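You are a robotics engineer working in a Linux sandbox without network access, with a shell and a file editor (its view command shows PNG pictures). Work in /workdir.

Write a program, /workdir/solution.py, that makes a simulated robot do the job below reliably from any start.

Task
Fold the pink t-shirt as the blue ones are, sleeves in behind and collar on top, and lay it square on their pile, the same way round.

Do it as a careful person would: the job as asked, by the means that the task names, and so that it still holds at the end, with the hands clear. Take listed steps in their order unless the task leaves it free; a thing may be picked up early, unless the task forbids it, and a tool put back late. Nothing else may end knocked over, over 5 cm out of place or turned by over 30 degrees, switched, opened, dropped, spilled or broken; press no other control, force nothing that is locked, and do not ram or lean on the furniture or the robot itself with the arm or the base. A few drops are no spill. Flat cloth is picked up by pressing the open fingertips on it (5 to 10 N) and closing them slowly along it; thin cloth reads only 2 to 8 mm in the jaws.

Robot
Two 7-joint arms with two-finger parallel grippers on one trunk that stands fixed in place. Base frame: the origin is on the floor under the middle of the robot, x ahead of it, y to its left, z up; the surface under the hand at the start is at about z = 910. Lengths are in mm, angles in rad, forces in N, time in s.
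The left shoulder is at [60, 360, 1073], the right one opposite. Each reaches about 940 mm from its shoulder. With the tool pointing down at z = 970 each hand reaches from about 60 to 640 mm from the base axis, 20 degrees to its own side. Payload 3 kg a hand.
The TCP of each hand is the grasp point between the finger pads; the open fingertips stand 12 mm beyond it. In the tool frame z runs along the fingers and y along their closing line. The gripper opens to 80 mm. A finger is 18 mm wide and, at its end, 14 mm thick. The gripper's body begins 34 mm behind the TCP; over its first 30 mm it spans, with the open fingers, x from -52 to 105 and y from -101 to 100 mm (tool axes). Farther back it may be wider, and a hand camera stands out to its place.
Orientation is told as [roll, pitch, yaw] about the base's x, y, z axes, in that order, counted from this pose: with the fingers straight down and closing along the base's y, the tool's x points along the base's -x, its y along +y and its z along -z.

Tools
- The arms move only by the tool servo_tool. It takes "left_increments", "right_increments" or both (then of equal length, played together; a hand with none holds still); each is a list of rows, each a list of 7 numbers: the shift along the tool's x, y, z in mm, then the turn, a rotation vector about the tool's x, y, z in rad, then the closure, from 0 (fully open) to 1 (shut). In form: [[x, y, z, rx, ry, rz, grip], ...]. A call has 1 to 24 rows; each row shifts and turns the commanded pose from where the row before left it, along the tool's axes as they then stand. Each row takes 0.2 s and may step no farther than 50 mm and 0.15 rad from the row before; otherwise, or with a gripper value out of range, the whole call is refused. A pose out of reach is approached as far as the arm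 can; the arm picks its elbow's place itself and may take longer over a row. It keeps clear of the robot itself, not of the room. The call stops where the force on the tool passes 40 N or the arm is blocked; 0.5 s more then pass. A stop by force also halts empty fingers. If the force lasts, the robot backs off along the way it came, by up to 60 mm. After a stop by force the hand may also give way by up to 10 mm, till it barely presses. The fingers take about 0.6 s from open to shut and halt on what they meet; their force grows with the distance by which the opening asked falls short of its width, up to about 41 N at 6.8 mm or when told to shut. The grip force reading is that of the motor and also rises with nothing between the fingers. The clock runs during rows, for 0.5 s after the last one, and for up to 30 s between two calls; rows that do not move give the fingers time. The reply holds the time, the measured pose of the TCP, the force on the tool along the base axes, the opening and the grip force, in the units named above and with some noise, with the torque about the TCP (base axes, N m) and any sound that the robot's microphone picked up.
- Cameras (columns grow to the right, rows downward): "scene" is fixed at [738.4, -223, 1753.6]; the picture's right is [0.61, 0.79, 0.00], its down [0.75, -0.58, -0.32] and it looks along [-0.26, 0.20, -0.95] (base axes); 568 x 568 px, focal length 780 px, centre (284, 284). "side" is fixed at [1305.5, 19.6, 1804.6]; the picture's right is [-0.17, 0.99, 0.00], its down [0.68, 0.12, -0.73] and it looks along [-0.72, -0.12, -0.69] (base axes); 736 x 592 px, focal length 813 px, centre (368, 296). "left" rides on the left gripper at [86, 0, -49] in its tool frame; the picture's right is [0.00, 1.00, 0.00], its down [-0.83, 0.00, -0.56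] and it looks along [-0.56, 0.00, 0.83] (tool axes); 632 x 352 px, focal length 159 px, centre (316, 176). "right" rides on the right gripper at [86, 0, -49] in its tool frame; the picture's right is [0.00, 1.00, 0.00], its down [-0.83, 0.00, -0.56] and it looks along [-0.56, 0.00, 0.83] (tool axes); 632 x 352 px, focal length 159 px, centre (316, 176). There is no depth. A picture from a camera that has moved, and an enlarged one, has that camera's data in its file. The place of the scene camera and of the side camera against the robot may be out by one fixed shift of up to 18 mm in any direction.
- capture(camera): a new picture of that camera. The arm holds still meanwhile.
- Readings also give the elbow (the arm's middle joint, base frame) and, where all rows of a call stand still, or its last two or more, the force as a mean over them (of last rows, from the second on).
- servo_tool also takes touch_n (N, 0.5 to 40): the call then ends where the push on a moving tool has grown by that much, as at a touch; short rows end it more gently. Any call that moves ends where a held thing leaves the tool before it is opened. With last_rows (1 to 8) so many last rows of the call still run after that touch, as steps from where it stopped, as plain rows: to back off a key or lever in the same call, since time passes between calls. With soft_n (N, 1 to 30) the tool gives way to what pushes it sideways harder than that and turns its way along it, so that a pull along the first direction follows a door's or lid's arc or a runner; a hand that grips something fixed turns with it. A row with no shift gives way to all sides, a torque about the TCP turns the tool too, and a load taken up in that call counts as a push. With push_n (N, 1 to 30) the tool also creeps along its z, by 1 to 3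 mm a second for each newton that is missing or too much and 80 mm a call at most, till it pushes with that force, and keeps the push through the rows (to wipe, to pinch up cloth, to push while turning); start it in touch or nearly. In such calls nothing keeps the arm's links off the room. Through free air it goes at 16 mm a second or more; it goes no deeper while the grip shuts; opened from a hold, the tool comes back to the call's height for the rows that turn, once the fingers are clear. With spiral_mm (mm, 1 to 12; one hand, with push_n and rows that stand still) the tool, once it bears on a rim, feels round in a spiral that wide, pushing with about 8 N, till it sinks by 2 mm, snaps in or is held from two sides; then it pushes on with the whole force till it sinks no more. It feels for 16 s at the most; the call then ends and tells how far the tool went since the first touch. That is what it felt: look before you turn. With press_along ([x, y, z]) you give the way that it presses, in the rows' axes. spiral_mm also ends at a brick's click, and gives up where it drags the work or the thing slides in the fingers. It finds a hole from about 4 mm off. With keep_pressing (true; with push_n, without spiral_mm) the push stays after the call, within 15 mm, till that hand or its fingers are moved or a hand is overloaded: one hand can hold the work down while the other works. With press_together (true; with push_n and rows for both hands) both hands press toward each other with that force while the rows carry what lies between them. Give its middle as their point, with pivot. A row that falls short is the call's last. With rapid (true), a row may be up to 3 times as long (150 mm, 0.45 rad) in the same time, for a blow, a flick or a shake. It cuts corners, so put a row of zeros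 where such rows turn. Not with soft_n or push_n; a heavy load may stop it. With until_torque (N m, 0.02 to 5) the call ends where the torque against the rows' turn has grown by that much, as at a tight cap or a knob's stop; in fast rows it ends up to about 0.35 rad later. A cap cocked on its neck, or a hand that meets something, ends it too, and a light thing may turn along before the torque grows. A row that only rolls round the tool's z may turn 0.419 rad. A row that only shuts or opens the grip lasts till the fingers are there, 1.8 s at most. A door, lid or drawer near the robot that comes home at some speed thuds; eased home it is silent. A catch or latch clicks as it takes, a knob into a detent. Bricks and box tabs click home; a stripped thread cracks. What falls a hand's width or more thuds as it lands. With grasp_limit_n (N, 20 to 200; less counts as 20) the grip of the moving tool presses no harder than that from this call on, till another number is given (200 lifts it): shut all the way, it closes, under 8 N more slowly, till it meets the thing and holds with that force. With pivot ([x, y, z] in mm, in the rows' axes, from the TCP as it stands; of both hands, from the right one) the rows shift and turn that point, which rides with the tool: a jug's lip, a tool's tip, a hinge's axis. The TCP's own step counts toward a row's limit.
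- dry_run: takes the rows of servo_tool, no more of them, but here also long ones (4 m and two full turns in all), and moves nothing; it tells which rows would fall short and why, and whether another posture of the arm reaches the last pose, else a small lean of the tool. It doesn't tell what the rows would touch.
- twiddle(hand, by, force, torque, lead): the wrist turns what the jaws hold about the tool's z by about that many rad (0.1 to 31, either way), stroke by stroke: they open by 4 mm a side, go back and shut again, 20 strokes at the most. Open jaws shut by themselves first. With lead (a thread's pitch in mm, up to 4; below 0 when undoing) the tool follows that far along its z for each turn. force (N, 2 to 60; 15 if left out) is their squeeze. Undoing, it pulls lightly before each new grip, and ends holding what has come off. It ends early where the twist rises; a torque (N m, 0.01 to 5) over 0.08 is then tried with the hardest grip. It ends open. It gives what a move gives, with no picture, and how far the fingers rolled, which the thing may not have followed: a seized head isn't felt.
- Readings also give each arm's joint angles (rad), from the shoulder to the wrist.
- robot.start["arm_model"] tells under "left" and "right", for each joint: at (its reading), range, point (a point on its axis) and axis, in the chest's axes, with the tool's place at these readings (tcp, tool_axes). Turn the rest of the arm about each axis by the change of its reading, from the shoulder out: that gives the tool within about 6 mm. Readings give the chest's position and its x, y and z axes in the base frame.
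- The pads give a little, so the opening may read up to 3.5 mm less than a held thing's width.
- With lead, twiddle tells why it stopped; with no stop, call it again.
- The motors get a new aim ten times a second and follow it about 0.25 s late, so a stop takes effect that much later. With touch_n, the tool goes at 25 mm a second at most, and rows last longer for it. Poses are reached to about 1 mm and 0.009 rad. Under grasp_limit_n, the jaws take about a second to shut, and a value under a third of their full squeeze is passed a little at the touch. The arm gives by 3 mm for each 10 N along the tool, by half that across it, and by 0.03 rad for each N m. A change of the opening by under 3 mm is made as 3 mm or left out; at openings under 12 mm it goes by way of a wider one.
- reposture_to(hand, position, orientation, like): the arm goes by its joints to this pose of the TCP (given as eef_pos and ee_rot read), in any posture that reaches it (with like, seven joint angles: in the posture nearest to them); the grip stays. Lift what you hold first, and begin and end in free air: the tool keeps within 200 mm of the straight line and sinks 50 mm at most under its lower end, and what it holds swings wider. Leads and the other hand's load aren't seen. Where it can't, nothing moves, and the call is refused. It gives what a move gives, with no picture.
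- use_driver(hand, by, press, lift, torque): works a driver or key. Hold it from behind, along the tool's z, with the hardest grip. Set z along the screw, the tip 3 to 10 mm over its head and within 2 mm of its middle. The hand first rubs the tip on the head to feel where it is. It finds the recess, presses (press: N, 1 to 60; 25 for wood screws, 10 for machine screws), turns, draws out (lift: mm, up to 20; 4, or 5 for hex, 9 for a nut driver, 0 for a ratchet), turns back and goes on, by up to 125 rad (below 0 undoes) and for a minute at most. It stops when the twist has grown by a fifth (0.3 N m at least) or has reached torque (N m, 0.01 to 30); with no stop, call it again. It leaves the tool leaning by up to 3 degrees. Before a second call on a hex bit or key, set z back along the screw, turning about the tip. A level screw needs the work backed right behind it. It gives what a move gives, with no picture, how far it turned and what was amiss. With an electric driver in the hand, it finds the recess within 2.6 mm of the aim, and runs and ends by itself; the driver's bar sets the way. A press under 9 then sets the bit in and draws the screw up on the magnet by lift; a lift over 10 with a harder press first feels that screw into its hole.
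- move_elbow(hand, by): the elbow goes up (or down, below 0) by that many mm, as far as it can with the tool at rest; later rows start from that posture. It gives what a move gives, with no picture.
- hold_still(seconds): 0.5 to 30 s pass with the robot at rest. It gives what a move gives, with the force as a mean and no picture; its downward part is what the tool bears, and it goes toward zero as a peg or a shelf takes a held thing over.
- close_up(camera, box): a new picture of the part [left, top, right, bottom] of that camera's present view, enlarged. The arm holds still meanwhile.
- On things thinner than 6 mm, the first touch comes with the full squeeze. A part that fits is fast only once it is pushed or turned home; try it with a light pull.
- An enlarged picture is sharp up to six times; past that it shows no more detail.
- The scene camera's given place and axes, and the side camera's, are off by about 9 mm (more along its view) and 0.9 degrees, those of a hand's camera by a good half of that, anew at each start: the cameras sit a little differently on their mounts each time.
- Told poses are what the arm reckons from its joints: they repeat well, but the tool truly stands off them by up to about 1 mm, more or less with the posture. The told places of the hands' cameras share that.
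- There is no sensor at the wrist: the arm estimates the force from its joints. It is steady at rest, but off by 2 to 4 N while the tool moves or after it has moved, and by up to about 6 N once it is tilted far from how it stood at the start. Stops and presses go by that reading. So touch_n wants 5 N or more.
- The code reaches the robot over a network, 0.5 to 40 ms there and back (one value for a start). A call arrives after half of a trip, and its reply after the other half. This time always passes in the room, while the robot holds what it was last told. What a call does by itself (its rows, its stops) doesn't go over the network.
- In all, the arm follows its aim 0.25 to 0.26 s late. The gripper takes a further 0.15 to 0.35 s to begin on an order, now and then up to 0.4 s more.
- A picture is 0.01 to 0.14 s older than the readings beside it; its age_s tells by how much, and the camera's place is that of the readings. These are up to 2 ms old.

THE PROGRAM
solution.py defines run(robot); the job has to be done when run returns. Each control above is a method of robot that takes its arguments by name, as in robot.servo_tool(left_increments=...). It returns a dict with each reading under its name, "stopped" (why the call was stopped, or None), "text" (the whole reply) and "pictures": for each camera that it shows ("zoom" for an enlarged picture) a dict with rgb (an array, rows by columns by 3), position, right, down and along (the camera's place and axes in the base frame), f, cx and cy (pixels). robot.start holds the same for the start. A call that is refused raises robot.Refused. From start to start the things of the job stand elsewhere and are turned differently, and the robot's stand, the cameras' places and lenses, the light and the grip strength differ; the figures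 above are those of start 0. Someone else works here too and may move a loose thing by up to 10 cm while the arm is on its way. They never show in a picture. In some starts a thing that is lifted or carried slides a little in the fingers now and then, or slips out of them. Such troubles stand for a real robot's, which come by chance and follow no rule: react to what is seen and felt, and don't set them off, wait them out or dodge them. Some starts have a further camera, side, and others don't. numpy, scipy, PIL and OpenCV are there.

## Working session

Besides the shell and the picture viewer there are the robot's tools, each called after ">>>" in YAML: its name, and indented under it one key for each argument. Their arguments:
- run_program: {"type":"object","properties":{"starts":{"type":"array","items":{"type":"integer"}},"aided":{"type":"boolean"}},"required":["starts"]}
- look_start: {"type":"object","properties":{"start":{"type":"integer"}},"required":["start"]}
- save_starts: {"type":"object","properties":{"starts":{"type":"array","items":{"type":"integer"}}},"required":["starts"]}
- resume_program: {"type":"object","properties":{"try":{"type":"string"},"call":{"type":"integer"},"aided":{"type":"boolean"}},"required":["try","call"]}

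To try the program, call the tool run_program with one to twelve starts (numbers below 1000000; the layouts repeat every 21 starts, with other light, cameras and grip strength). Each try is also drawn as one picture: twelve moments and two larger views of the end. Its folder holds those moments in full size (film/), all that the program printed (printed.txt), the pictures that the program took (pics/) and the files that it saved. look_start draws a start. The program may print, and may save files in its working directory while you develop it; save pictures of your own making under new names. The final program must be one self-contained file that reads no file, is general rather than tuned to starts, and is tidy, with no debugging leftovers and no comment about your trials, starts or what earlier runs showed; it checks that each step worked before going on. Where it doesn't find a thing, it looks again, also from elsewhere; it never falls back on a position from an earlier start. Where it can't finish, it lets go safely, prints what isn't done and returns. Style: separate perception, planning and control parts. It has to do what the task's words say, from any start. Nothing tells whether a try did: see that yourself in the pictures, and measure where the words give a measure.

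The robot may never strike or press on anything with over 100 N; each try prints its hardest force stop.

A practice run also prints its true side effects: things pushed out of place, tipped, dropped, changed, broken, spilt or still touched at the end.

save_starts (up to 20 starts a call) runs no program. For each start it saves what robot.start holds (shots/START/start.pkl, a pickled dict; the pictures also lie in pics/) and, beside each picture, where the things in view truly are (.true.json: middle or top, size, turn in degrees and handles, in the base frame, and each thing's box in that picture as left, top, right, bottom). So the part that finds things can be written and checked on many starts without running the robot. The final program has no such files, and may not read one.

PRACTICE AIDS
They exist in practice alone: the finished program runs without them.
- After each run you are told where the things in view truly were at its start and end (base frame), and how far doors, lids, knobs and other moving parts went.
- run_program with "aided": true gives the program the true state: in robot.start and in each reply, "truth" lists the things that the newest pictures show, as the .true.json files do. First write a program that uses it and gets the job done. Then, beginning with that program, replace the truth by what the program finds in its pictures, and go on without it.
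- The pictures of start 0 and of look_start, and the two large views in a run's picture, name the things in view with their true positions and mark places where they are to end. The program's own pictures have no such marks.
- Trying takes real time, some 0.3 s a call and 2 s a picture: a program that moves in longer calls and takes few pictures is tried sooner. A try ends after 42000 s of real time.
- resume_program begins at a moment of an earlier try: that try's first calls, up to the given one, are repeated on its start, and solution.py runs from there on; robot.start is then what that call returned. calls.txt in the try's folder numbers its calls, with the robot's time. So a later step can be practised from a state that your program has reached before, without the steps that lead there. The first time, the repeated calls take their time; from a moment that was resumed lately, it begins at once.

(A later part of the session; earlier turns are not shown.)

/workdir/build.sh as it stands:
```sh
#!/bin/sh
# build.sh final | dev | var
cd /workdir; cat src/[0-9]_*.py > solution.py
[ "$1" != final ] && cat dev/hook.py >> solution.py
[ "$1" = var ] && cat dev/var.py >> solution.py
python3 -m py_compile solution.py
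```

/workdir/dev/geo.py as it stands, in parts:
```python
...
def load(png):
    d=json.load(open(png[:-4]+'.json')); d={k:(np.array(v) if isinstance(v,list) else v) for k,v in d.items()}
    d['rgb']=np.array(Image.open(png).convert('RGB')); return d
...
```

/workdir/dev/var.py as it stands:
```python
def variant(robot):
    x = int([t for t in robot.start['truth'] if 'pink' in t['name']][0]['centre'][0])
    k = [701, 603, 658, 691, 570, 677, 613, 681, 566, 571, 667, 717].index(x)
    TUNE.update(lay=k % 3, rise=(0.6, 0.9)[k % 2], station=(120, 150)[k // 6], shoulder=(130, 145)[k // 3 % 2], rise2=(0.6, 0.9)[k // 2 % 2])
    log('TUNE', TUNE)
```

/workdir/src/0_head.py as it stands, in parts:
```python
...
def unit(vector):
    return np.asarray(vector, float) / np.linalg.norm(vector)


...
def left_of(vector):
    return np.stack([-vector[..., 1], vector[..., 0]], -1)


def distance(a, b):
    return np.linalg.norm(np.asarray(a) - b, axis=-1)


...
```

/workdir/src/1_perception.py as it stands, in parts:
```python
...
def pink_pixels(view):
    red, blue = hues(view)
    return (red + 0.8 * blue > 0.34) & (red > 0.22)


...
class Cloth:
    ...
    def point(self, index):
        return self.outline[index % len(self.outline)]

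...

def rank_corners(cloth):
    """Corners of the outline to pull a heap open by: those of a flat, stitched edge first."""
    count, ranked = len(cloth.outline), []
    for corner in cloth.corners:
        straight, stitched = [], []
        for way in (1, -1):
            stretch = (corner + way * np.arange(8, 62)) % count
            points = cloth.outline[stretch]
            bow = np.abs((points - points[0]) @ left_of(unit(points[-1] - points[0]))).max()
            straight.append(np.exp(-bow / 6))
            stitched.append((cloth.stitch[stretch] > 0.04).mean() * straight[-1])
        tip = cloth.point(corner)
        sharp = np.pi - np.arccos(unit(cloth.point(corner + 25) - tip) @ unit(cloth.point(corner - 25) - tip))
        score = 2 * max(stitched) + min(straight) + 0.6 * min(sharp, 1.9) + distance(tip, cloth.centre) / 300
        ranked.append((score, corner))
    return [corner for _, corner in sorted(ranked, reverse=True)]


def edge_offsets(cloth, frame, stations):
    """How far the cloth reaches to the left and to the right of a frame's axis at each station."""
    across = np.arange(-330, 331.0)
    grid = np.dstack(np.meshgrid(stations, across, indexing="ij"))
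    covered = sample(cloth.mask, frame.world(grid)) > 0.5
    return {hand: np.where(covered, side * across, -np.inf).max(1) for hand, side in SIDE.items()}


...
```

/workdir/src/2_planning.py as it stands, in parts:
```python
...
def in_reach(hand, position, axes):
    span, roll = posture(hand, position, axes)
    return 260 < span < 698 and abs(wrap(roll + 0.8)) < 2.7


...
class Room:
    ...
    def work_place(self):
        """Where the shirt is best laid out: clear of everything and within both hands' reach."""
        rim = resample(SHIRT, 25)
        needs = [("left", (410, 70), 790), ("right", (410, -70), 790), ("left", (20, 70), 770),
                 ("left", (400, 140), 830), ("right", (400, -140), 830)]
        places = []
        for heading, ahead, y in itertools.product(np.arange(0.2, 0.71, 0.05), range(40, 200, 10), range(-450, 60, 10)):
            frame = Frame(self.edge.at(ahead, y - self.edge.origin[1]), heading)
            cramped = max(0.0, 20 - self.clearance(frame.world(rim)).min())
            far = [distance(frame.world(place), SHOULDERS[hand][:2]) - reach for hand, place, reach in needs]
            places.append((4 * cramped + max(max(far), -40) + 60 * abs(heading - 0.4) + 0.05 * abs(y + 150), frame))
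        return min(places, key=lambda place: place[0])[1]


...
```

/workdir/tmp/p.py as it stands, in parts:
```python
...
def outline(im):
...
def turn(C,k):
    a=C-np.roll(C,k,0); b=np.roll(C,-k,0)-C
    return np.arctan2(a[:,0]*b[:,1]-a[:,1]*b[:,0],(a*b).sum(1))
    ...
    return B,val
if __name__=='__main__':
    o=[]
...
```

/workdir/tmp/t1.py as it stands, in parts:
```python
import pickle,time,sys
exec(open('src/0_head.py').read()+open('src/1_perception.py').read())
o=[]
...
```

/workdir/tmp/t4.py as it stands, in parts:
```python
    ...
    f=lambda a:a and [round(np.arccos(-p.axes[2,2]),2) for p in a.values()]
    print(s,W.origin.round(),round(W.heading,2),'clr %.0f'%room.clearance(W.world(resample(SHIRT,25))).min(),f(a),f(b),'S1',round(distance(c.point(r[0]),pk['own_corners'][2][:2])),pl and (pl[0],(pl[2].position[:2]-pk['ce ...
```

View /workdir/tmp/a.png

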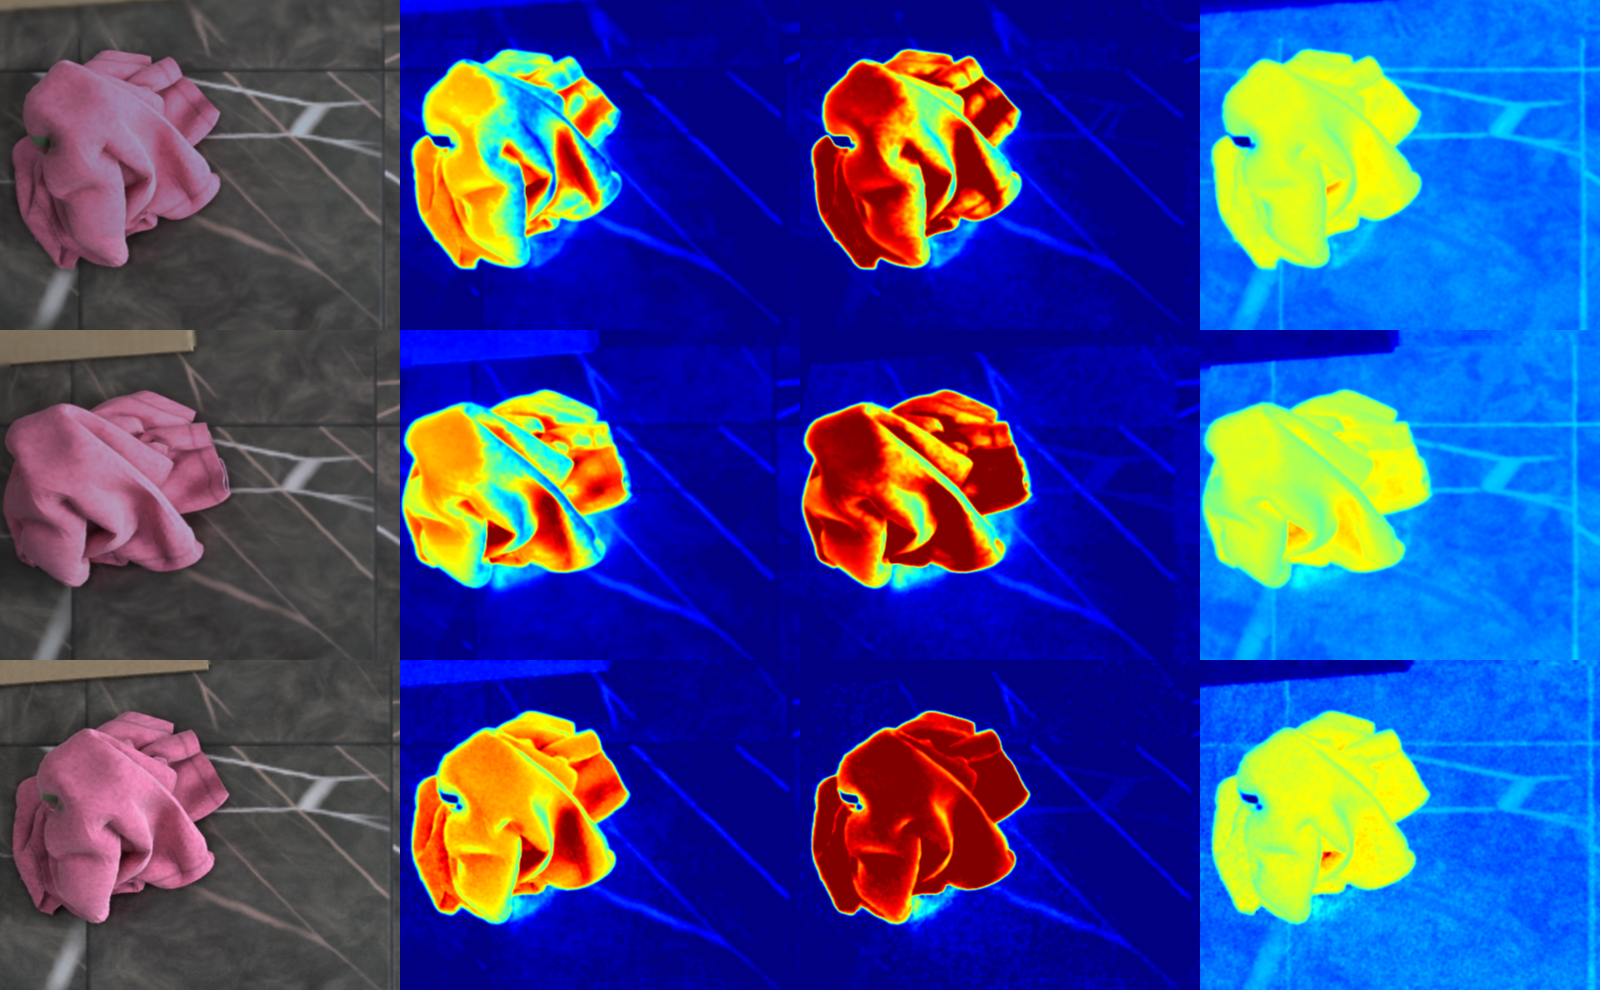

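```bash
cd /workdir; python3 - <<'E'
s=open('src/1_perception.py').read()
s=s.replace("(red + 0.8 * blue > 0.34) & (red > 0.22)","(0.4 * red + blue > 0.24) & (red > 0.06) & (blue > 0.08)")
a=s.index('def rank_corners('); b=s.index('def edge_offsets(')
s=s[:a]+'''def rank_corners(cloth):
    """Corners to pull a heap open by: the near end of a sleeve's stitched edge, then those that stick out."""
    count = len(cloth.outline)
    scores = {corner: cloth.turn[corner] / 2 + distance(cloth.point(corner), cloth.centre) / 200 for corner in cloth.corners}
    bonus = dict.fromkeys(scores, 0.0)
    for first, last in itertools.permutations(cloth.corners, 2):
        if not 50 < (last - first) % count < 115:
            continue
        edge = np.arange(first + 8, first + (last - first) % count - 8) % count
        points = cloth.outline[edge]
        bow = np.abs((points - points[0]) @ left_of(unit(points[-1] - points[0]))).max()
        quality = (cloth.stitch[edge] > 0.04).mean() * np.exp(-bow / 12) * min(cloth.turn[[first, last]].min(), 1.0)
        nearer = min((first, last), key=lambda corner: cloth.point(corner)[0])
        bonus[nearer] = max(bonus[nearer], 4 * quality)
    return sorted(scores, key=lambda corner: -scores[corner] - bonus[corner])


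'''+s[b:]
open('src/1_perception.py','w').write(s)
s=open('src/2_planning.py').read()
s=s.replace("260 < span < 698","260 < span < 705").replace("cramped = max(0.0, 20 - self","cramped = max(0.0, 14 - self").replace("range(40, 200, 10)","range(36, 200, 6)")
open('src/2_planning.py','w').write(s)
E
python3 tmp/t4.py | sed 's/np.float64//g'; ./build.sh var
```

```text
0 [ 404. -359.] 0.55 clr 16 [(0.06), (0.09)] [(0.06), (0.09)] S1 15 ('right', array([-171., -306.])) 1.5 0.5
2 [ 336. -239.] 0.4 clr 15 [(0.06), (0.09)] [(0.03), (0.12)] S1 12 ('right', array([-167., -304.])) 1.5 0.5
3 [ 384. -249.] 0.45 clr 16 [(0.06), (0.09)] [(0.06), (0.09)] S1 11 ('right', array([-165., -301.])) 1.4 0.5
6 [ 388. -280.] 0.5 clr 14 [(0.06), (0.09)] [(0.06), (0.09)] S1 11 ('right', array([ -86., -340.])) 1.4 0.5
8 [ 395. -320.] 0.5 clr 15 [(0.06), (0.09)] [(0.06), (0.09)] S1 15 ('right', array([ -64., -344.])) 1.5 0.5
10 [ 335. -150.] 0.4 clr 17 [(0.06), (0.09)] [(0.06), (0.09)] S1 9 ('right', array([-107., -322.])) 1.4 0.5
11 [ 336. -149.] 0.4 clr 18 [(0.06), (0.09)] [(0.06), (0.09)] S1 8 ('right', array([-191., -284.])) 1.5 0.5
13 [ 340. -370.] 0.5 clr 14 [(0.06), (0.09)] [(0.06), (0.09)] S1 14 ('right', array([ -95., -338.])) 1.4 0.5
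15 [ 334. -209.] 0.4 clr 18 [(0.06), (0.09)] [(0.06), (0.09)] S1 13 ('right', array([-145., -315.])) 1.4 0.5
18 [ 429. -250.] 0.45 clr 16 [(0.18), (0.3)] [(0.06), (0.09)] S1 11 ('right', array([-133., -319.])) 1.4 0.4
```

>>> run_program:
  starts: [0,1,2,3,4,5,6,8,9,10,11,18]
  aided: true

```text
start 0: the program ran to its end; ended at 209 s after 129 calls; force stops 0; side effects: none; picture: runs/013_start0/film.png
truly, at the start (base frame, mm): pink t-shirt middle [701.0, -168.0, 944.0], its own corners (two of the hem, then the upper outer ends) [[637.0, -171.0, 912.0], [693.0, -163.0, 911.0], [741.0, -261.0, 911.0], [653.0, -99.0, 911.0]], the middle of its top edge [791.0, -180.0, 911.0], 20% lying open; folded blue t-shirt middle [497.0, 97.0, 941.0], turned -83.0 degrees; folded blue t-shirt middle [509.0, 106.0, 920.0], turned -86.0 degrees
truly, at the end (base frame, mm): pink t-shirt middle [585.0, -248.0, 914.0], its own corners (two of the hem, then the upper outer ends) [[690.0, -5.0, 912.0], [820.0, -269.0, 920.0], [612.0, -499.0, 918.0], [366.0, -105.0, 917.0]], the middle of its top edge [421.0, -345.0, 912.0], 95% lying open; folded blue t-shirt middle [497.0, 97.0, 941.0], turned -83.0 degrees; folded blue t-shirt middle [509.0, 106.0, 920.0], turned -86.0 degrees; scrap cardboard sheet middle [1000.0, -50.0, 912.0], turned 94.0 degrees
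Not done: the pink t-shirt could not be spread out

start 1: the program ran to its end; ended at 55 s after 32 calls; force stops 0; side effects: child tee is still touched; picture: runs/013_start1/film.png
truly, at the start (base frame, mm): pink t-shirt middle [603.0, -62.0, 944.0], its own corners (two of the hem, then the upper outer ends) [[543.0, -40.0, 912.0], [598.0, -54.0, 911.0], [605.0, -163.0, 911.0], [585.0, 20.0, 911.0]], the middle of its top edge [682.0, -107.0, 911.0], 20% lying open; folded blue t-shirt middle [429.0, 201.0, 941.0], turned -96.0 degrees; folded blue t-shirt middle [439.0, 198.0, 920.0], turned -99.0 degrees
truly, at the end (base frame, mm): pink t-shirt middle [560.0, -182.0, 957.0], its own corners (two of the hem, then the upper outer ends) [[548.0, -47.0, 916.0], [562.0, -143.0, 911.0], [561.0, -344.0, 1000.0], [653.0, -64.0, 911.0]], the middle of its top edge [623.0, -270.0, 966.0], 34% lying open; scrap cardboard sheet middle [950.0, 50.0, 912.0], turned 94.0 degrees; folded blue t-shirt middle [429.0, 201.0, 941.0], turned -96.0 degrees; folded blue t-shirt middle [439.0, 198.0, 920.0], turned -99.0 degrees
Not done: a move was stopped: stopped in row 4 (left hand): the held thing left the tool; the commanded pose is now the measured one

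start 2: the program ran to its end; ended at 223 s after 136 calls; force stops 0; side effects: none; picture: runs/013_start2/film.png
truly, at the start (base frame, mm): pink t-shirt middle [658.0, -101.0, 944.0], its own corners (two of the hem, then the upper outer ends) [[595.0, -93.0, 912.0], [651.0, -94.0, 911.0], [682.0, -199.0, 911.0], [622.0, -25.0, 911.0]], the middle of its top edge [745.0, -128.0, 911.0], 20% lying open; folded blue t-shirt middle [424.0, 166.0, 941.0], turned -88.0 degrees; folded blue t-shirt middle [434.0, 171.0, 920.0], turned -91.0 degrees
truly, at the end (base frame, mm): pink t-shirt middle [481.0, 158.0, 969.0], its own corners (two of the hem, then the upper outer ends) [[463.0, 253.0, 1005.0], [471.0, 65.0, 977.0], [492.0, 162.0, 965.0], [496.0, 213.0, 960.0]], the middle of its top edge [450.0, 175.0, 983.0], 20% lying open; folded blue t-shirt middle [429.0, 166.0, 941.0], turned -85.0 degrees; folded blue t-shirt middle [441.0, 174.0, 920.0], turned -87.0 degrees

start 3: the program ran to its end; ended at 207 s after 131 calls; force stops 0; side effects: none; picture: runs/013_start3/film.png
truly, at the start (base frame, mm): pink t-shirt middle [691.0, -59.0, 944.0], its own corners (two of the hem, then the upper outer ends) [[628.0, -65.0, 912.0], [683.0, -54.0, 911.0], [737.0, -149.0, 911.0], [640.0, 8.0, 911.0]], the middle of its top edge [782.0, -66.0, 911.0], 20% lying open; folded blue t-shirt middle [461.0, 197.0, 941.0], turned -88.0 degrees; folded blue t-shirt middle [471.0, 202.0, 920.0], turned -91.0 degrees
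truly, at the end (base frame, mm): pink t-shirt middle [575.0, -166.0, 919.0], its own corners (two of the hem, then the upper outer ends) [[657.0, 64.0, 915.0], [784.0, -199.0, 917.0], [456.0, -211.0, 944.0], [543.0, -229.0, 932.0]], the middle of its top edge [407.0, -257.0, 912.0], 54% lying open; scrap cardboard sheet middle [1000.0, 50.0, 912.0], turned 94.0 degrees; folded blue t-shirt middle [461.0, 197.0, 941.0], turned -88.0 degrees; folded blue t-shirt middle [471.0, 202.0, 920.0], turned -91.0 degrees
Not done: the fingers closed on nothing

start 4: the program ran to its end; ended at 89 s after 59 calls; force stops 0; side effects: child tee is still touched; picture: runs/013_start4/film.png
truly, at the start (base frame, mm): pink t-shirt middle [570.0, -149.0, 944.0], its own corners (two of the hem, then the upper outer ends) [[507.0, -141.0, 912.0], [563.0, -142.0, 911.0], [594.0, -247.0, 911.0], [534.0, -73.0, 911.0]], the middle of its top edge [657.0, -176.0, 911.0], 20% lying open; folded blue t-shirt middle [501.0, 103.0, 941.0], turned -87.0 degrees; folded blue t-shirt middle [512.0, 108.0, 920.0], turned -90.0 degrees
truly, at the end (base frame, mm): pink t-shirt middle [413.0, -338.0, 920.0], its own corners (two of the hem, then the upper outer ends) [[567.0, -226.0, 912.0], [561.0, -445.0, 913.0], [418.0, -524.0, 920.0], [306.0, -183.0, 911.0]], the middle of its top edge [349.0, -356.0, 923.0], 61% lying open; folded blue t-shirt middle [501.0, 103.0, 941.0], turned -87.0 degrees; folded blue t-shirt middle [512.0, 108.0, 920.0], turned -90.0 degrees
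Not done: a move was stopped: stopped in row 5 (right hand): the held thing left the tool; the commanded pose is now the measured one

start 5: the program ran to its end; ended at 170 s after 101 calls; force stops 0; side effects: child tee is still touched; picture: runs/013_start5/film.png
truly, at the start (base frame, mm): pink t-shirt middle [677.0, -55.0, 944.0], its own corners (two of the hem, then the upper outer ends) [[613.0, -61.0, 912.0], [668.0, -50.0, 911.0], [722.0, -145.0, 911.0], [625.0, 12.0, 911.0]], the middle of its top edge [767.0, -61.0, 911.0], 21% lying open; folded blue t-shirt middle [435.0, 192.0, 941.0], turned -87.0 degrees; folded blue t-shirt middle [446.0, 198.0, 920.0], turned -89.0 degrees
truly, at the end (base frame, mm): pink t-shirt middle [416.0, -164.0, 924.0], its own corners (two of the hem, then the upper outer ends) [[318.0, -87.0, 927.0], [425.0, -248.0, 940.0], [423.0, -174.0, 929.0], [370.0, -126.0, 924.0]], the middle of its top edge [313.0, -195.0, 912.0], 29% lying open; folded blue t-shirt middle [435.0, 192.0, 941.0], turned -87.0 degrees; folded blue t-shirt middle [446.0, 198.0, 920.0], turned -89.0 degrees
Not done: the fingers closed on nothing

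start 6: the program ran to its end; ended at 148 s after 100 calls; force stops 0; side effects: none; picture: runs/013_start6/film.png
truly, at the start (base frame, mm): pink t-shirt middle [613.0, -85.0, 944.0], its own corners (two of the hem, then the upper outer ends) [[551.0, -74.0, 912.0], [607.0, -78.0, 911.0], [633.0, -184.0, 911.0], [582.0, -7.0, 911.0]], the middle of its top edge [699.0, -116.0, 911.0], 20% lying open; folded blue t-shirt middle [480.0, 158.0, 941.0], turned -88.0 degrees; folded blue t-shirt middle [490.0, 162.0, 920.0], turned -91.0 degrees
truly, at the end (base frame, mm): pink t-shirt middle [579.0, -163.0, 920.0], its own corners (two of the hem, then the upper outer ends) [[661.0, 45.0, 912.0], [806.0, -214.0, 919.0], [499.0, -230.0, 954.0], [484.0, -110.0, 940.0]], the middle of its top edge [410.0, -246.0, 912.0], 56% lying open; scrap cardboard sheet middle [1000.0, 0.0, 912.0], turned 94.0 degrees; folded blue t-shirt middle [480.0, 158.0, 941.0], turned -88.0 degrees; folded blue t-shirt middle [490.0, 162.0, 920.0], turned -91.0 degrees
Not done: the fingers closed on nothing

start 8: the program crashed; ended at 147 s after 103 calls; force stops 0; side effects: none; picture: runs/013_start8/film.png
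truly, at the start (base frame, mm): pink t-shirt middle [681.0, -118.0, 944.0], its own corners (two of the hem, then the upper outer ends) [[621.0, -141.0, 912.0], [671.0, -116.0, 911.0], [748.0, -194.0, 911.0], [613.0, -68.0, 911.0]], the middle of its top edge [770.0, -101.0, 911.0], 20% lying open; folded blue t-shirt middle [542.0, 153.0, 941.0], turned -92.0 degrees; folded blue t-shirt middle [552.0, 155.0, 920.0], turned -95.0 degrees
truly, at the end (base frame, mm): pink t-shirt middle [587.0, -231.0, 917.0], its own corners (two of the hem, then the upper outer ends) [[687.0, -14.0, 912.0], [831.0, -253.0, 920.0], [579.0, -458.0, 911.0], [534.0, -196.0, 934.0]], the middle of its top edge [400.0, -282.0, 912.0], 74% lying open; folded blue t-shirt middle [542.0, 153.0, 941.0], turned -92.0 degrees; folded blue t-shirt middle [552.0, 155.0, 920.0], turned -95.0 degrees
Traceback (most recent call last):
  File "solution.py", line 1090, in run
    try: _real_run(_Spy(robot))
         ~~~~~~~~~^^^^^^^^^^^^^
  File "solution.py", line 1050, in run
    Job(robot).run()
    ~~~~~~~~~~~~~~^^
  File "solution.py", line 1039, in run
    self.fold_side(cloth, frame, side)
    ~~~~~~~~~~~~~~^^^^^^^^^^^^^^^^^^^^
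  File "solution.py", line 992, in fold_side
    self.take({hand: pinch})
    ~~~~~~~~~^^^^^^^^^^^^^^^
  File "solution.py", line 885, in take
    self.arms.hover(pinches, opening)
    ~~~~~~~~~~~~~~~^^^^^^^^^^^^^^^^^^
  File "solution.py", line 788, in hover
    above = {hand: Pose(pose.position - HOVER * pose.axes[:, 2], pose.axes, grip) for hand, pose in pinches.items()}
                        ^^^^^^^^^^^^^
AttributeError: 'NoneType' object has no attribute 'position'

start 9: the program ran to its end; ended at 253 s after 156 calls; force stops 0; side effects: none; picture: runs/013_start9/film.png
truly, at the start (base frame, mm): pink t-shirt middle [566.0, -47.0, 944.0], its own corners (two of the hem, then the upper outer ends) [[505.0, -26.0, 912.0], [560.0, -39.0, 911.0], [570.0, -148.0, 911.0], [546.0, 35.0, 911.0]], the middle of its top edge [645.0, -90.0, 911.0], 20% lying open; folded blue t-shirt middle [426.0, 185.0, 941.0], turned -82.0 degrees; folded blue t-shirt middle [438.0, 196.0, 920.0], turned -84.0 degrees
truly, at the end (base frame, mm): pink t-shirt middle [445.0, 187.0, 965.0], its own corners (two of the hem, then the upper outer ends) [[507.0, 326.0, 917.0], [542.0, 78.0, 914.0], [448.0, 104.0, 967.0], [378.0, 291.0, 970.0]], the middle of its top edge [524.0, 190.0, 966.0], 30% lying open; folded blue t-shirt middle [415.0, 184.0, 941.0], turned -80.0 degrees; folded blue t-shirt middle [426.0, 195.0, 920.0], turned -83.0 degrees

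start 10: the program ran to its end; ended at 230 s after 165 calls; force stops 0; side effects: none; picture: runs/013_start10/film.png
truly, at the start (base frame, mm): pink t-shirt middle [571.0, 45.0, 944.0], its own corners (two of the hem, then the upper outer ends) [[508.0, 38.0, 912.0], [563.0, 50.0, 911.0], [618.0, -44.0, 911.0], [519.0, 111.0, 911.0]], the middle of its top edge [662.0, 40.0, 911.0], 20% lying open; folded blue t-shirt middle [457.0, 302.0, 941.0], turned -93.0 degrees; folded blue t-shirt middle [467.0, 302.0, 920.0], turned -95.0 degrees
truly, at the end (base frame, mm): pink t-shirt middle [434.0, 286.0, 971.0], its own corners (two of the hem, then the upper outer ends) [[522.0, 427.0, 934.0], [538.0, 201.0, 950.0], [391.0, 204.0, 926.0], [368.0, 296.0, 1003.0]], the middle of its top edge [479.0, 229.0, 965.0], 26% lying open; folded blue t-shirt middle [457.0, 302.0, 941.0], turned -93.0 degrees; folded blue t-shirt middle [467.0, 302.0, 920.0], turned -95.0 degrees

start 11: the program ran to its end; ended at 206 s after 122 calls; force stops 0; side effects: none; picture: runs/013_start11/film.png
truly, at the start (base frame, mm): pink t-shirt middle [667.0, 33.0, 944.0], its own corners (two of the hem, then the upper outer ends) [[607.0, 56.0, 912.0], [662.0, 41.0, 911.0], [667.0, -68.0, 911.0], [650.0, 116.0, 911.0]], the middle of its top edge [745.0, -13.0, 911.0], 20% lying open; folded blue t-shirt middle [407.0, 303.0, 941.0], turned -89.0 degrees; folded blue t-shirt middle [417.0, 307.0, 920.0], turned -91.0 degrees
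truly, at the end (base frame, mm): pink t-shirt middle [427.0, 305.0, 968.0], its own corners (two of the hem, then the upper outer ends) [[452.0, 413.0, 998.0], [532.0, 226.0, 947.0], [449.0, 223.0, 962.0], [437.0, 354.0, 961.0]], the middle of its top edge [451.0, 313.0, 999.0], 25% lying open; folded blue t-shirt middle [404.0, 303.0, 941.0], turned -88.0 degrees; folded blue t-shirt middle [415.0, 307.0, 920.0], turned -90.0 degrees

start 18: the program ran to its end; ended at 249 s after 155 calls; force stops 0; side effects: none; picture: runs/013_start18/film.png
truly, at the start (base frame, mm): pink t-shirt middle [717.0, -72.0, 944.0], its own corners (two of the hem, then the upper outer ends) [[655.0, -60.0, 912.0], [711.0, -65.0, 911.0], [736.0, -171.0, 911.0], [686.0, 6.0, 911.0]], the middle of its top edge [802.0, -103.0, 911.0], 20% lying open; folded blue t-shirt middle [536.0, 206.0, 941.0], turned -87.0 degrees; folded blue t-shirt middle [547.0, 212.0, 920.0], turned -90.0 degrees
truly, at the end (base frame, mm): pink t-shirt middle [520.0, 204.0, 951.0], its own corners (two of the hem, then the upper outer ends) [[369.0, 238.0, 911.0], [372.0, 132.0, 912.0], [660.0, 189.0, 940.0], [547.0, 316.0, 964.0]], the middle of its top edge [624.0, 193.0, 984.0], 39% lying open; folded blue t-shirt middle [535.0, 206.0, 941.0], turned -86.0 degrees; folded blue t-shirt middle [547.0, 213.0, 920.0], turned -89.0 degrees
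```

```bash
cd /workdir
cat > dev/seq.py <<'E'
"""seq.py W COLS SIZE files...  (crops of top views around the pink cloth, heading-up optional)"""
import sys,cv2,numpy as np,pickle,glob
def crop(f,size):
    im=cv2.imread(f); a=im.astype(int); m=((a[...,2]-a[...,1]>35)&(a[...,0]>a[...,1]+5)).astype('u1')
    n,l,st,c=cv2.connectedComponentsWithStats(m); k=1+np.argmax(st[1:,4]) if n>1 else 0
    cx,cy=st[k,0]+st[k,2]//2,st[k,1]+st[k,3]//2
    try:
        for t in pickle.load(open(f[:-4]+'.pkl','rb'))['truth'] or []:
            if 'pink' in t['name']:
                for nm,q in zip(['H','H','S','S','N'],t['own_corners']+[t['neck']]):
                    u=(int(600-q[1]),int(1150-q[0])); cv2.circle(im,u,3,(0,255,0),-1); cv2.putText(im,nm,u,0,.6,(0,255,255))
    except FileNotFoundError: pass
    return cv2.getRectSubPix(im,(size,size),(float(cx),float(cy)))
if __name__=='__main__':
    w,cols,size=map(int,sys.argv[1:4]); ims=[]
    for f in sys.argv[4:]:
        im=cv2.resize(crop(f,size),(w,w),interpolation=cv2.INTER_AREA) if f!='-' else np.zeros((w,w,3),'u1')
        cv2.putText(im,f.replace('runs/','').replace('top_','').replace('start','s')[:-4],(2,12),0,.42,(0,255,255),1); ims.append(im)
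    ims+=[ims[0]*0]*(-len(ims)%cols)
    cv2.imwrite('tmp/a.png',np.vstack([np.hstack(ims[k:k+cols]) for k in range(0,len(ims),cols)]))
E
for s in 0 1 2 3 4 5 6 8 9 10 11 18; do echo "s$s $(grep TUNE runs/013_start$s/log.txt | tr -d "'{} " | cut -c5-70) $(grep LOOK runs/013_start$s/log.txt | awk '{printf "%s%s%s.", ($8=="True"?"c":""),($10=="True"?"h":""),($12=="True"?"F":"")}') $(tail -3 runs/013_start$s/log.txt | grep -o 'w=[0-9]*' | tail -1)"; done
F=""; for s in 0 2 3 5 6 8 9 10 11 18; do for k in 02 03 04 05 06 07 08; do f=runs/013_start$s/top_$k.png; [ -f $f ] && F="$F $f" || F="$F -"; done; done; python3 dev/seq.py 200 7 600 $F
```

```text
s0 shoulder:130,lay:0,rise:0.6,station:120,width:186,hem_at:24,rise2: .c.c...h.h.h. w=2590
s1 shoulder:130,lay:1,rise:0.9,station:120,width:186,hem_at:24,rise2: .c. w=742
s2 shoulder:130,lay:2,rise:0.6,station:120,width:186,hem_at:24,rise2: .c.c.h.c.chF.c.c.c.. w=2694
s3 shoulder:145,lay:0,rise:0.9,station:120,width:186,hem_at:24,rise2: .c.c...h.chF.ch.ch. w=2460
s4 shoulder:145,lay:1,rise:0.6,station:120,width:186,hem_at:24,rise2: .c.c.. w=1270
s5 shoulder:145,lay:2,rise:0.9,station:120,width:186,hem_at:24,rise2: .c.h.chF.ch.c.c. w=2164
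s6 shoulder:130,lay:0,rise:0.6,station:150,width:186,hem_at:24,rise2: .c.c.h.chF.c.ch. w=1697
s8 shoulder:130,lay:1,rise:0.9,station:150,width:186,hem_at:24,rise2: .c.c.h.h.chF.ch. 
s9 shoulder:130,lay:2,rise:0.6,station:150,width:186,hem_at:24,rise2: .c.h.ch.c.ch.chF.c.c.c.. w=3068
s10 shoulder:145,lay:0,rise:0.9,station:150,width:186,hem_at:24,rise2: .c.h.h.ch.ch.chF.ch.ch.c.. w=2638
s11 shoulder:145,lay:1,rise:0.6,station:150,width:186,hem_at:24,rise2: .c..h.chF.ch.c.c.. w=2735
s18 shoulder:145,lay:2,rise:0.9,station:150,width:186,hem_at:24,rise2: .c.c.h.ch.c.chF.ch.c.c.. w=2925
```

View /workdir/tmp/a.png

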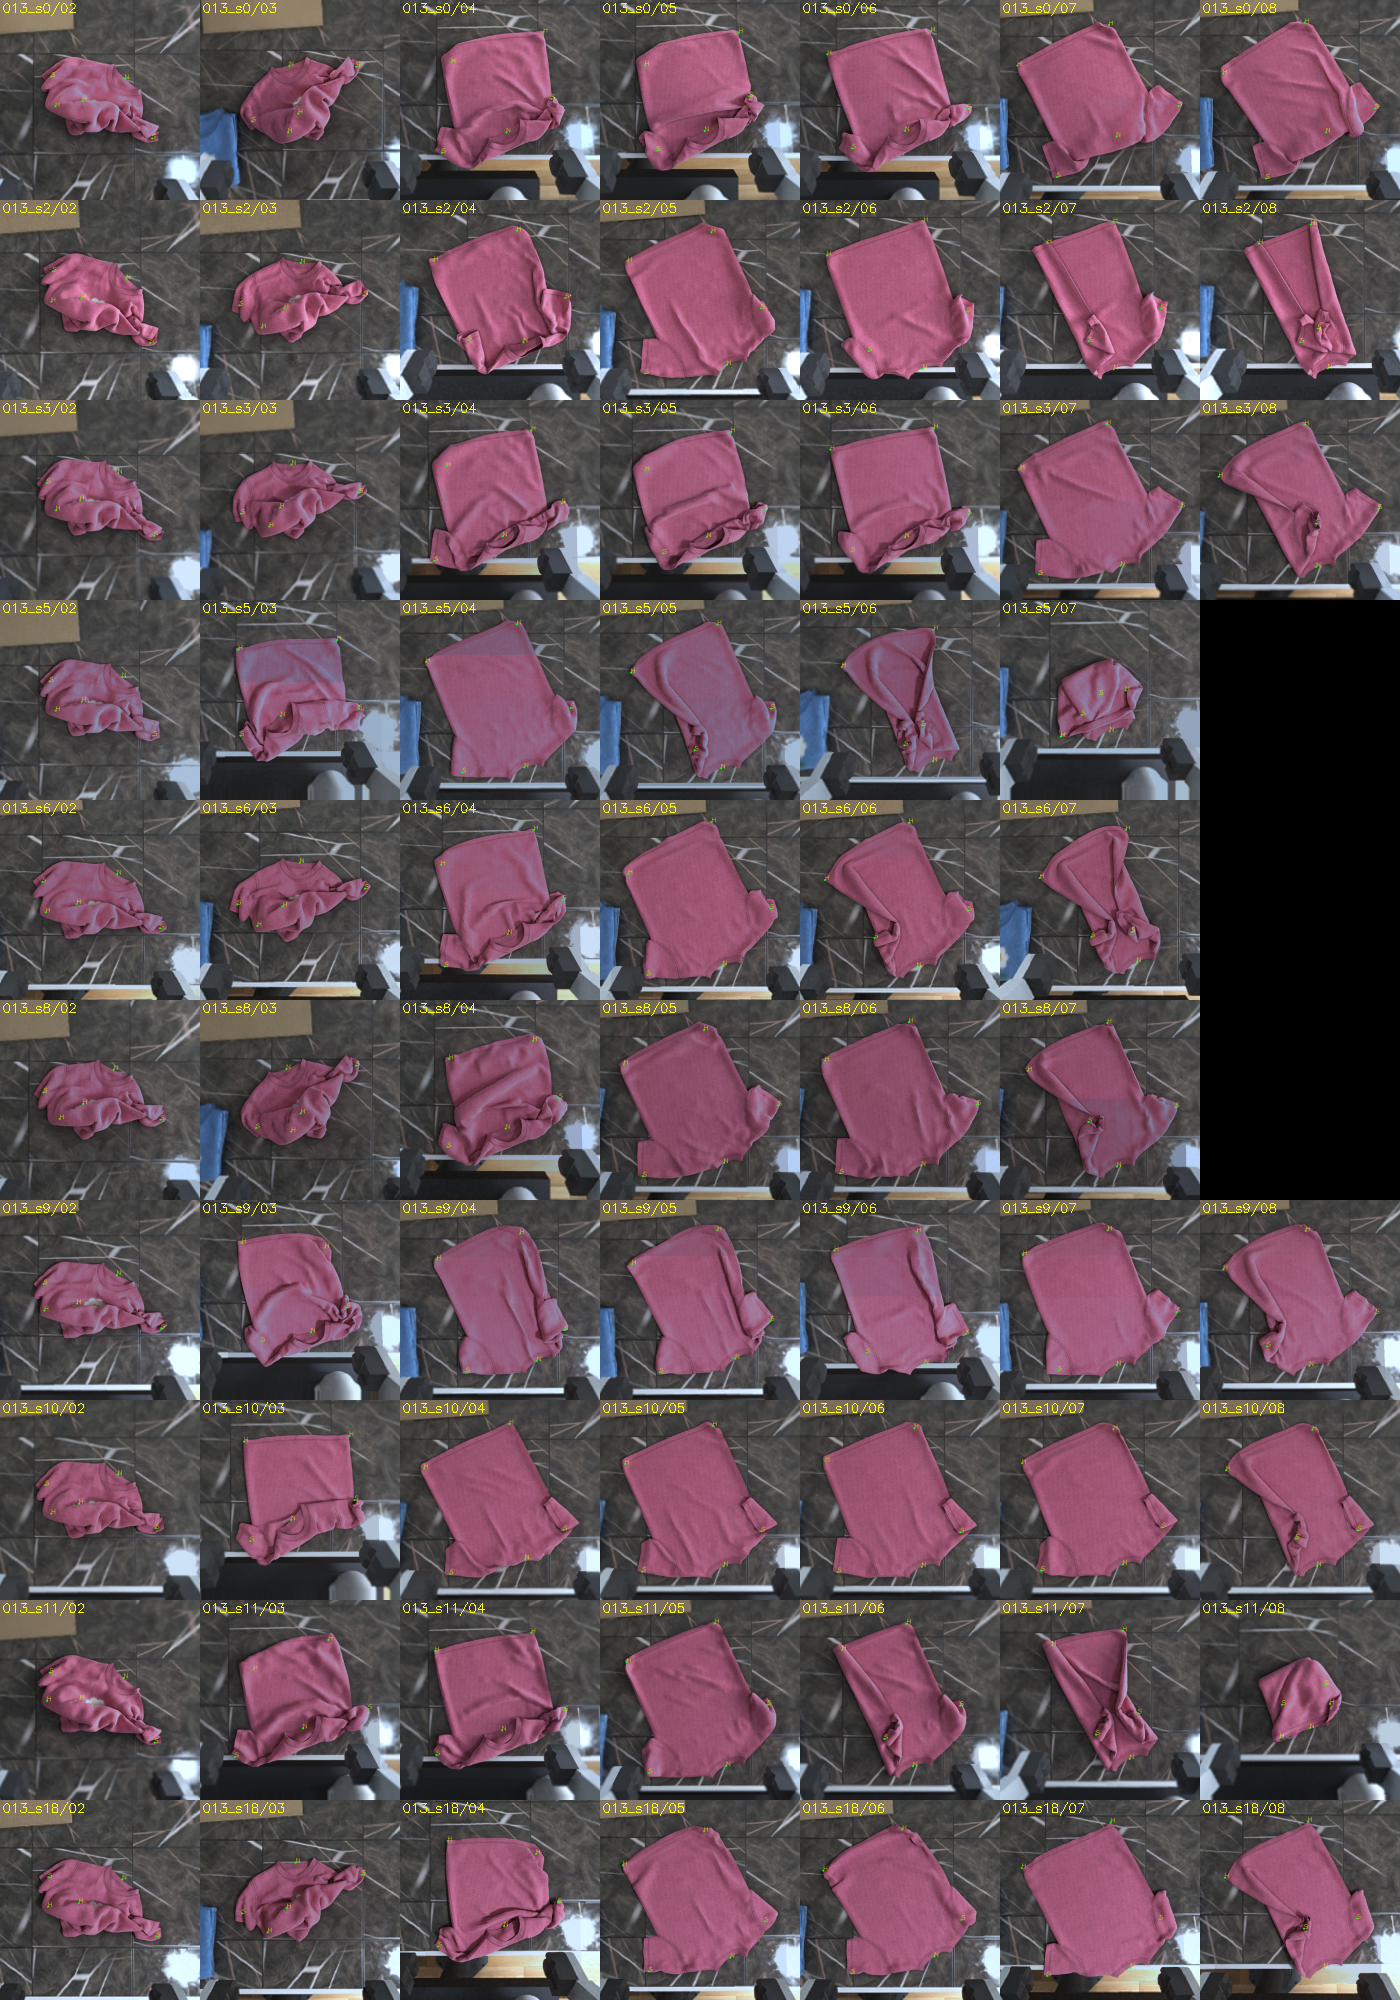

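```bash
cd /workdir; r=runs/013_start; python3 dev/seq.py 400 4 560 ${r}2/top_0{7,8,9}.png ${r}2/top_10.png ${r}11/top_0{6,7,8,9}.png ${r}10/top_0{8,9}.png ${r}10/top_1{0,1}.png; grep -v LOOK ${r}2/log.txt | tail -32 | cut -c1-170
```

```text
92[take/pinch] t=139.2 w=1657  |l [339, -41, 925] F[-2, -1, 7] 3.6 |r [428, -520, 1248] F[-2, -1, 0] 80.1 
93[fold_side/carry] t=141.7 w=1695  |l [402, -196, 936] F[0, 0, 1] 3.6 |r [428, -519, 1248] F[0, -1, 1] 80.1 
94[fold_side/release] t=142.9 w=1712  |l [402, -196, 935] F[0, 0, 1] 35.7 |r [429, -519, 1248] F[0, -1, 1] 80.1 
95[fold_side/release] t=143.8 w=1722  |l [403, -196, 1025] F[1, -2, 0] 35.7 |r [429, -520, 1248] F[0, -1, 0] 80.1 
96[look_at_shirt/look] t=146.6 w=1729  |l [431, 338, 1251] F[-1, 0, 1] 35.7 |r [452, -187, 1294] F[-1, -1, 0] 80.1 
101[take/hover] t=149.9 w=1736  |l [430, 341, 1251] F[-1, -1, 0] 35.7 |r [465, -401, 1002] F[-1, -2, 0] 48.0 
102[take/pinch] t=150.8 w=1741  |l [429, 341, 1251] F[-1, -1, 1] 35.7 |r [466, -402, 929] F[-1, 0, 0] 48.0 
103[take/pinch] t=152.0 w=1754  |l [429, 341, 1250] F[0, -1, 1] 35.7 |r [466, -402, 926] F[-2, 0, 6] 48.0 
104[take/pinch] t=155.6 w=1803  |l [429, 341, 1250] F[0, 0, 1] 35.7 |r [466, -401, 926] F[1, 0, 7] 3.0 
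105[fold_side/carry] t=158.1 w=1837  |l [429, 341, 1250] F[1, -1, 0] 35.7 |r [399, -224, 936] F[-1, -2, 3] 3.0 
106[fold_side/release] t=159.2 w=1851  |l [430, 341, 1250] F[1, -1, 1] 35.7 |r [398, -224, 935] F[-2, -1, 0] 36.0 
107[fold_side/release] t=160.2 w=1861  |l [430, 341, 1250] F[1, -1, 0] 35.7 |r [398, -223, 1026] F[-1, -1, -1] 36.0 
108[look_at_shirt/look] t=161.7 w=1869  |l [430, 340, 1250] F[0, 0, 0] 35.7 |r [453, -215, 1292] F[-1, -2, -1] 79.8 
113[take/hover] t=164.9 w=1876  |l [640, -53, 1002] F[0, -1, 0] 51.6 |r [686, -193, 1001] F[0, -2, 0] 51.9 
114[take/pinch] t=166.7 w=1883  |l [642, -57, 931] F[-1, -2, 1] 51.6 |r [684, -187, 929] F[-2, -1, 0] 51.9 
115[take/pinch] t=167.9 w=1895  |l [641, -58, 927] F[0, -2, 4] 51.6 |r [684, -187, 925] F[-3, -2, 7] 52.2 
116[take/pinch] t=176.2 w=1999  |l [641, -59, 926] F[-1, -2, 7] 7.8 |r [684, -186, 925] F[0, -2, 6] 3.6 
117[fold_in_half/carry] t=181.0 w=2063  |l [316, -174, 942] F[-1, 0, 1] 3.3 |r [362, -304, 941] F[0, -1, 1] 3.6 
118[fold_in_half/release] t=186.5 w=2149  |l [316, -175, 942] F[-1, 0, 0] 36.3 |r [362, -304, 941] F[0, -1, 1] 35.7 
119[fold_in_half/release] t=187.7 w=2169  |l [312, -165, 1031] F[0, -1, 0] 36.3 |r [366, -315, 1030] F[-1, -1, -1] 35.7 
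120[look_at_shirt/look] t=190.4 w=2182  |l [430, 338, 1252] F[-1, -1, 1] 36.3 |r [453, -220, 1292] F[-2, -2, 0] 79.5 
124[take/hover] t=194.1 w=2189  |l [294, -190, 1000] F[0, -1, 1] 70.2 |r [365, -336, 996] F[-1, -1, -1] 69.6 
125[take/pinch] t=195.6 w=2202  |l [293, -191, 930] F[-1, -2, 1] 70.2 |r [343, -321, 930] F[-1, -2, 3] 69.3 
126[take/pinch] t=196.7 w=2224  |l [292, -192, 928] F[-2, -1, 6] 70.2 |r [343, -321, 930] F[-2, -2, 7] 69.6 
127[take/pinch] t=206.3 w=2405  |l [293, -191, 928] F[-1, -1, 7] 7.5 |r [343, -320, 930] F[-1, 1, 10] 6.0 
128[put_on_pile/carry] t=209.0 w=2452  |l [432, -138, 1181] F[0, -3, -1] 7.2 |r [480, -269, 1182] F[-1, 1, -2] 5.4 
129[put_on_pile/carry] t=213.2 w=2521  |l [293, 235, 1176] F[0, -2, 0] 7.2 |r [297, 94, 1174] F[0, 0, 0] 5.4 
130[_run_code/put_on_pile] t=214.8 w=2546  |l [293, 234, 1176] F[0, -2, 0] 7.2 |r [297, 94, 1174] F[0, 1, 0] 5.4 
131[put_on_pile/carry] t=218.2 w=2611  |l [478, 238, 977] F[0, -3, 4] 7.2 |r [482, 98, 979] F[-2, 0, 5] 5.4 
132[put_on_pile/release] t=219.9 w=2658  |l [478, 239, 976] F[0, -1, 3] 36.0 |r [484, 98, 980] F[-2, -1, 3] 36.0 
133[put_on_pile/release] t=221.1 w=2678  |l [471, 248, 1065] F[-2, -1, 0] 36.0 |r [489, 89, 1066] F[-1, 0, 0] 36.3 
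134[look_at_shirt/look] t=223.2 w=2694  |l [452, 166, 1293] F[-2, -1, -1] 80.1 |r [429, -519, 1250] F[-1, 0, -1] 36.3 
```

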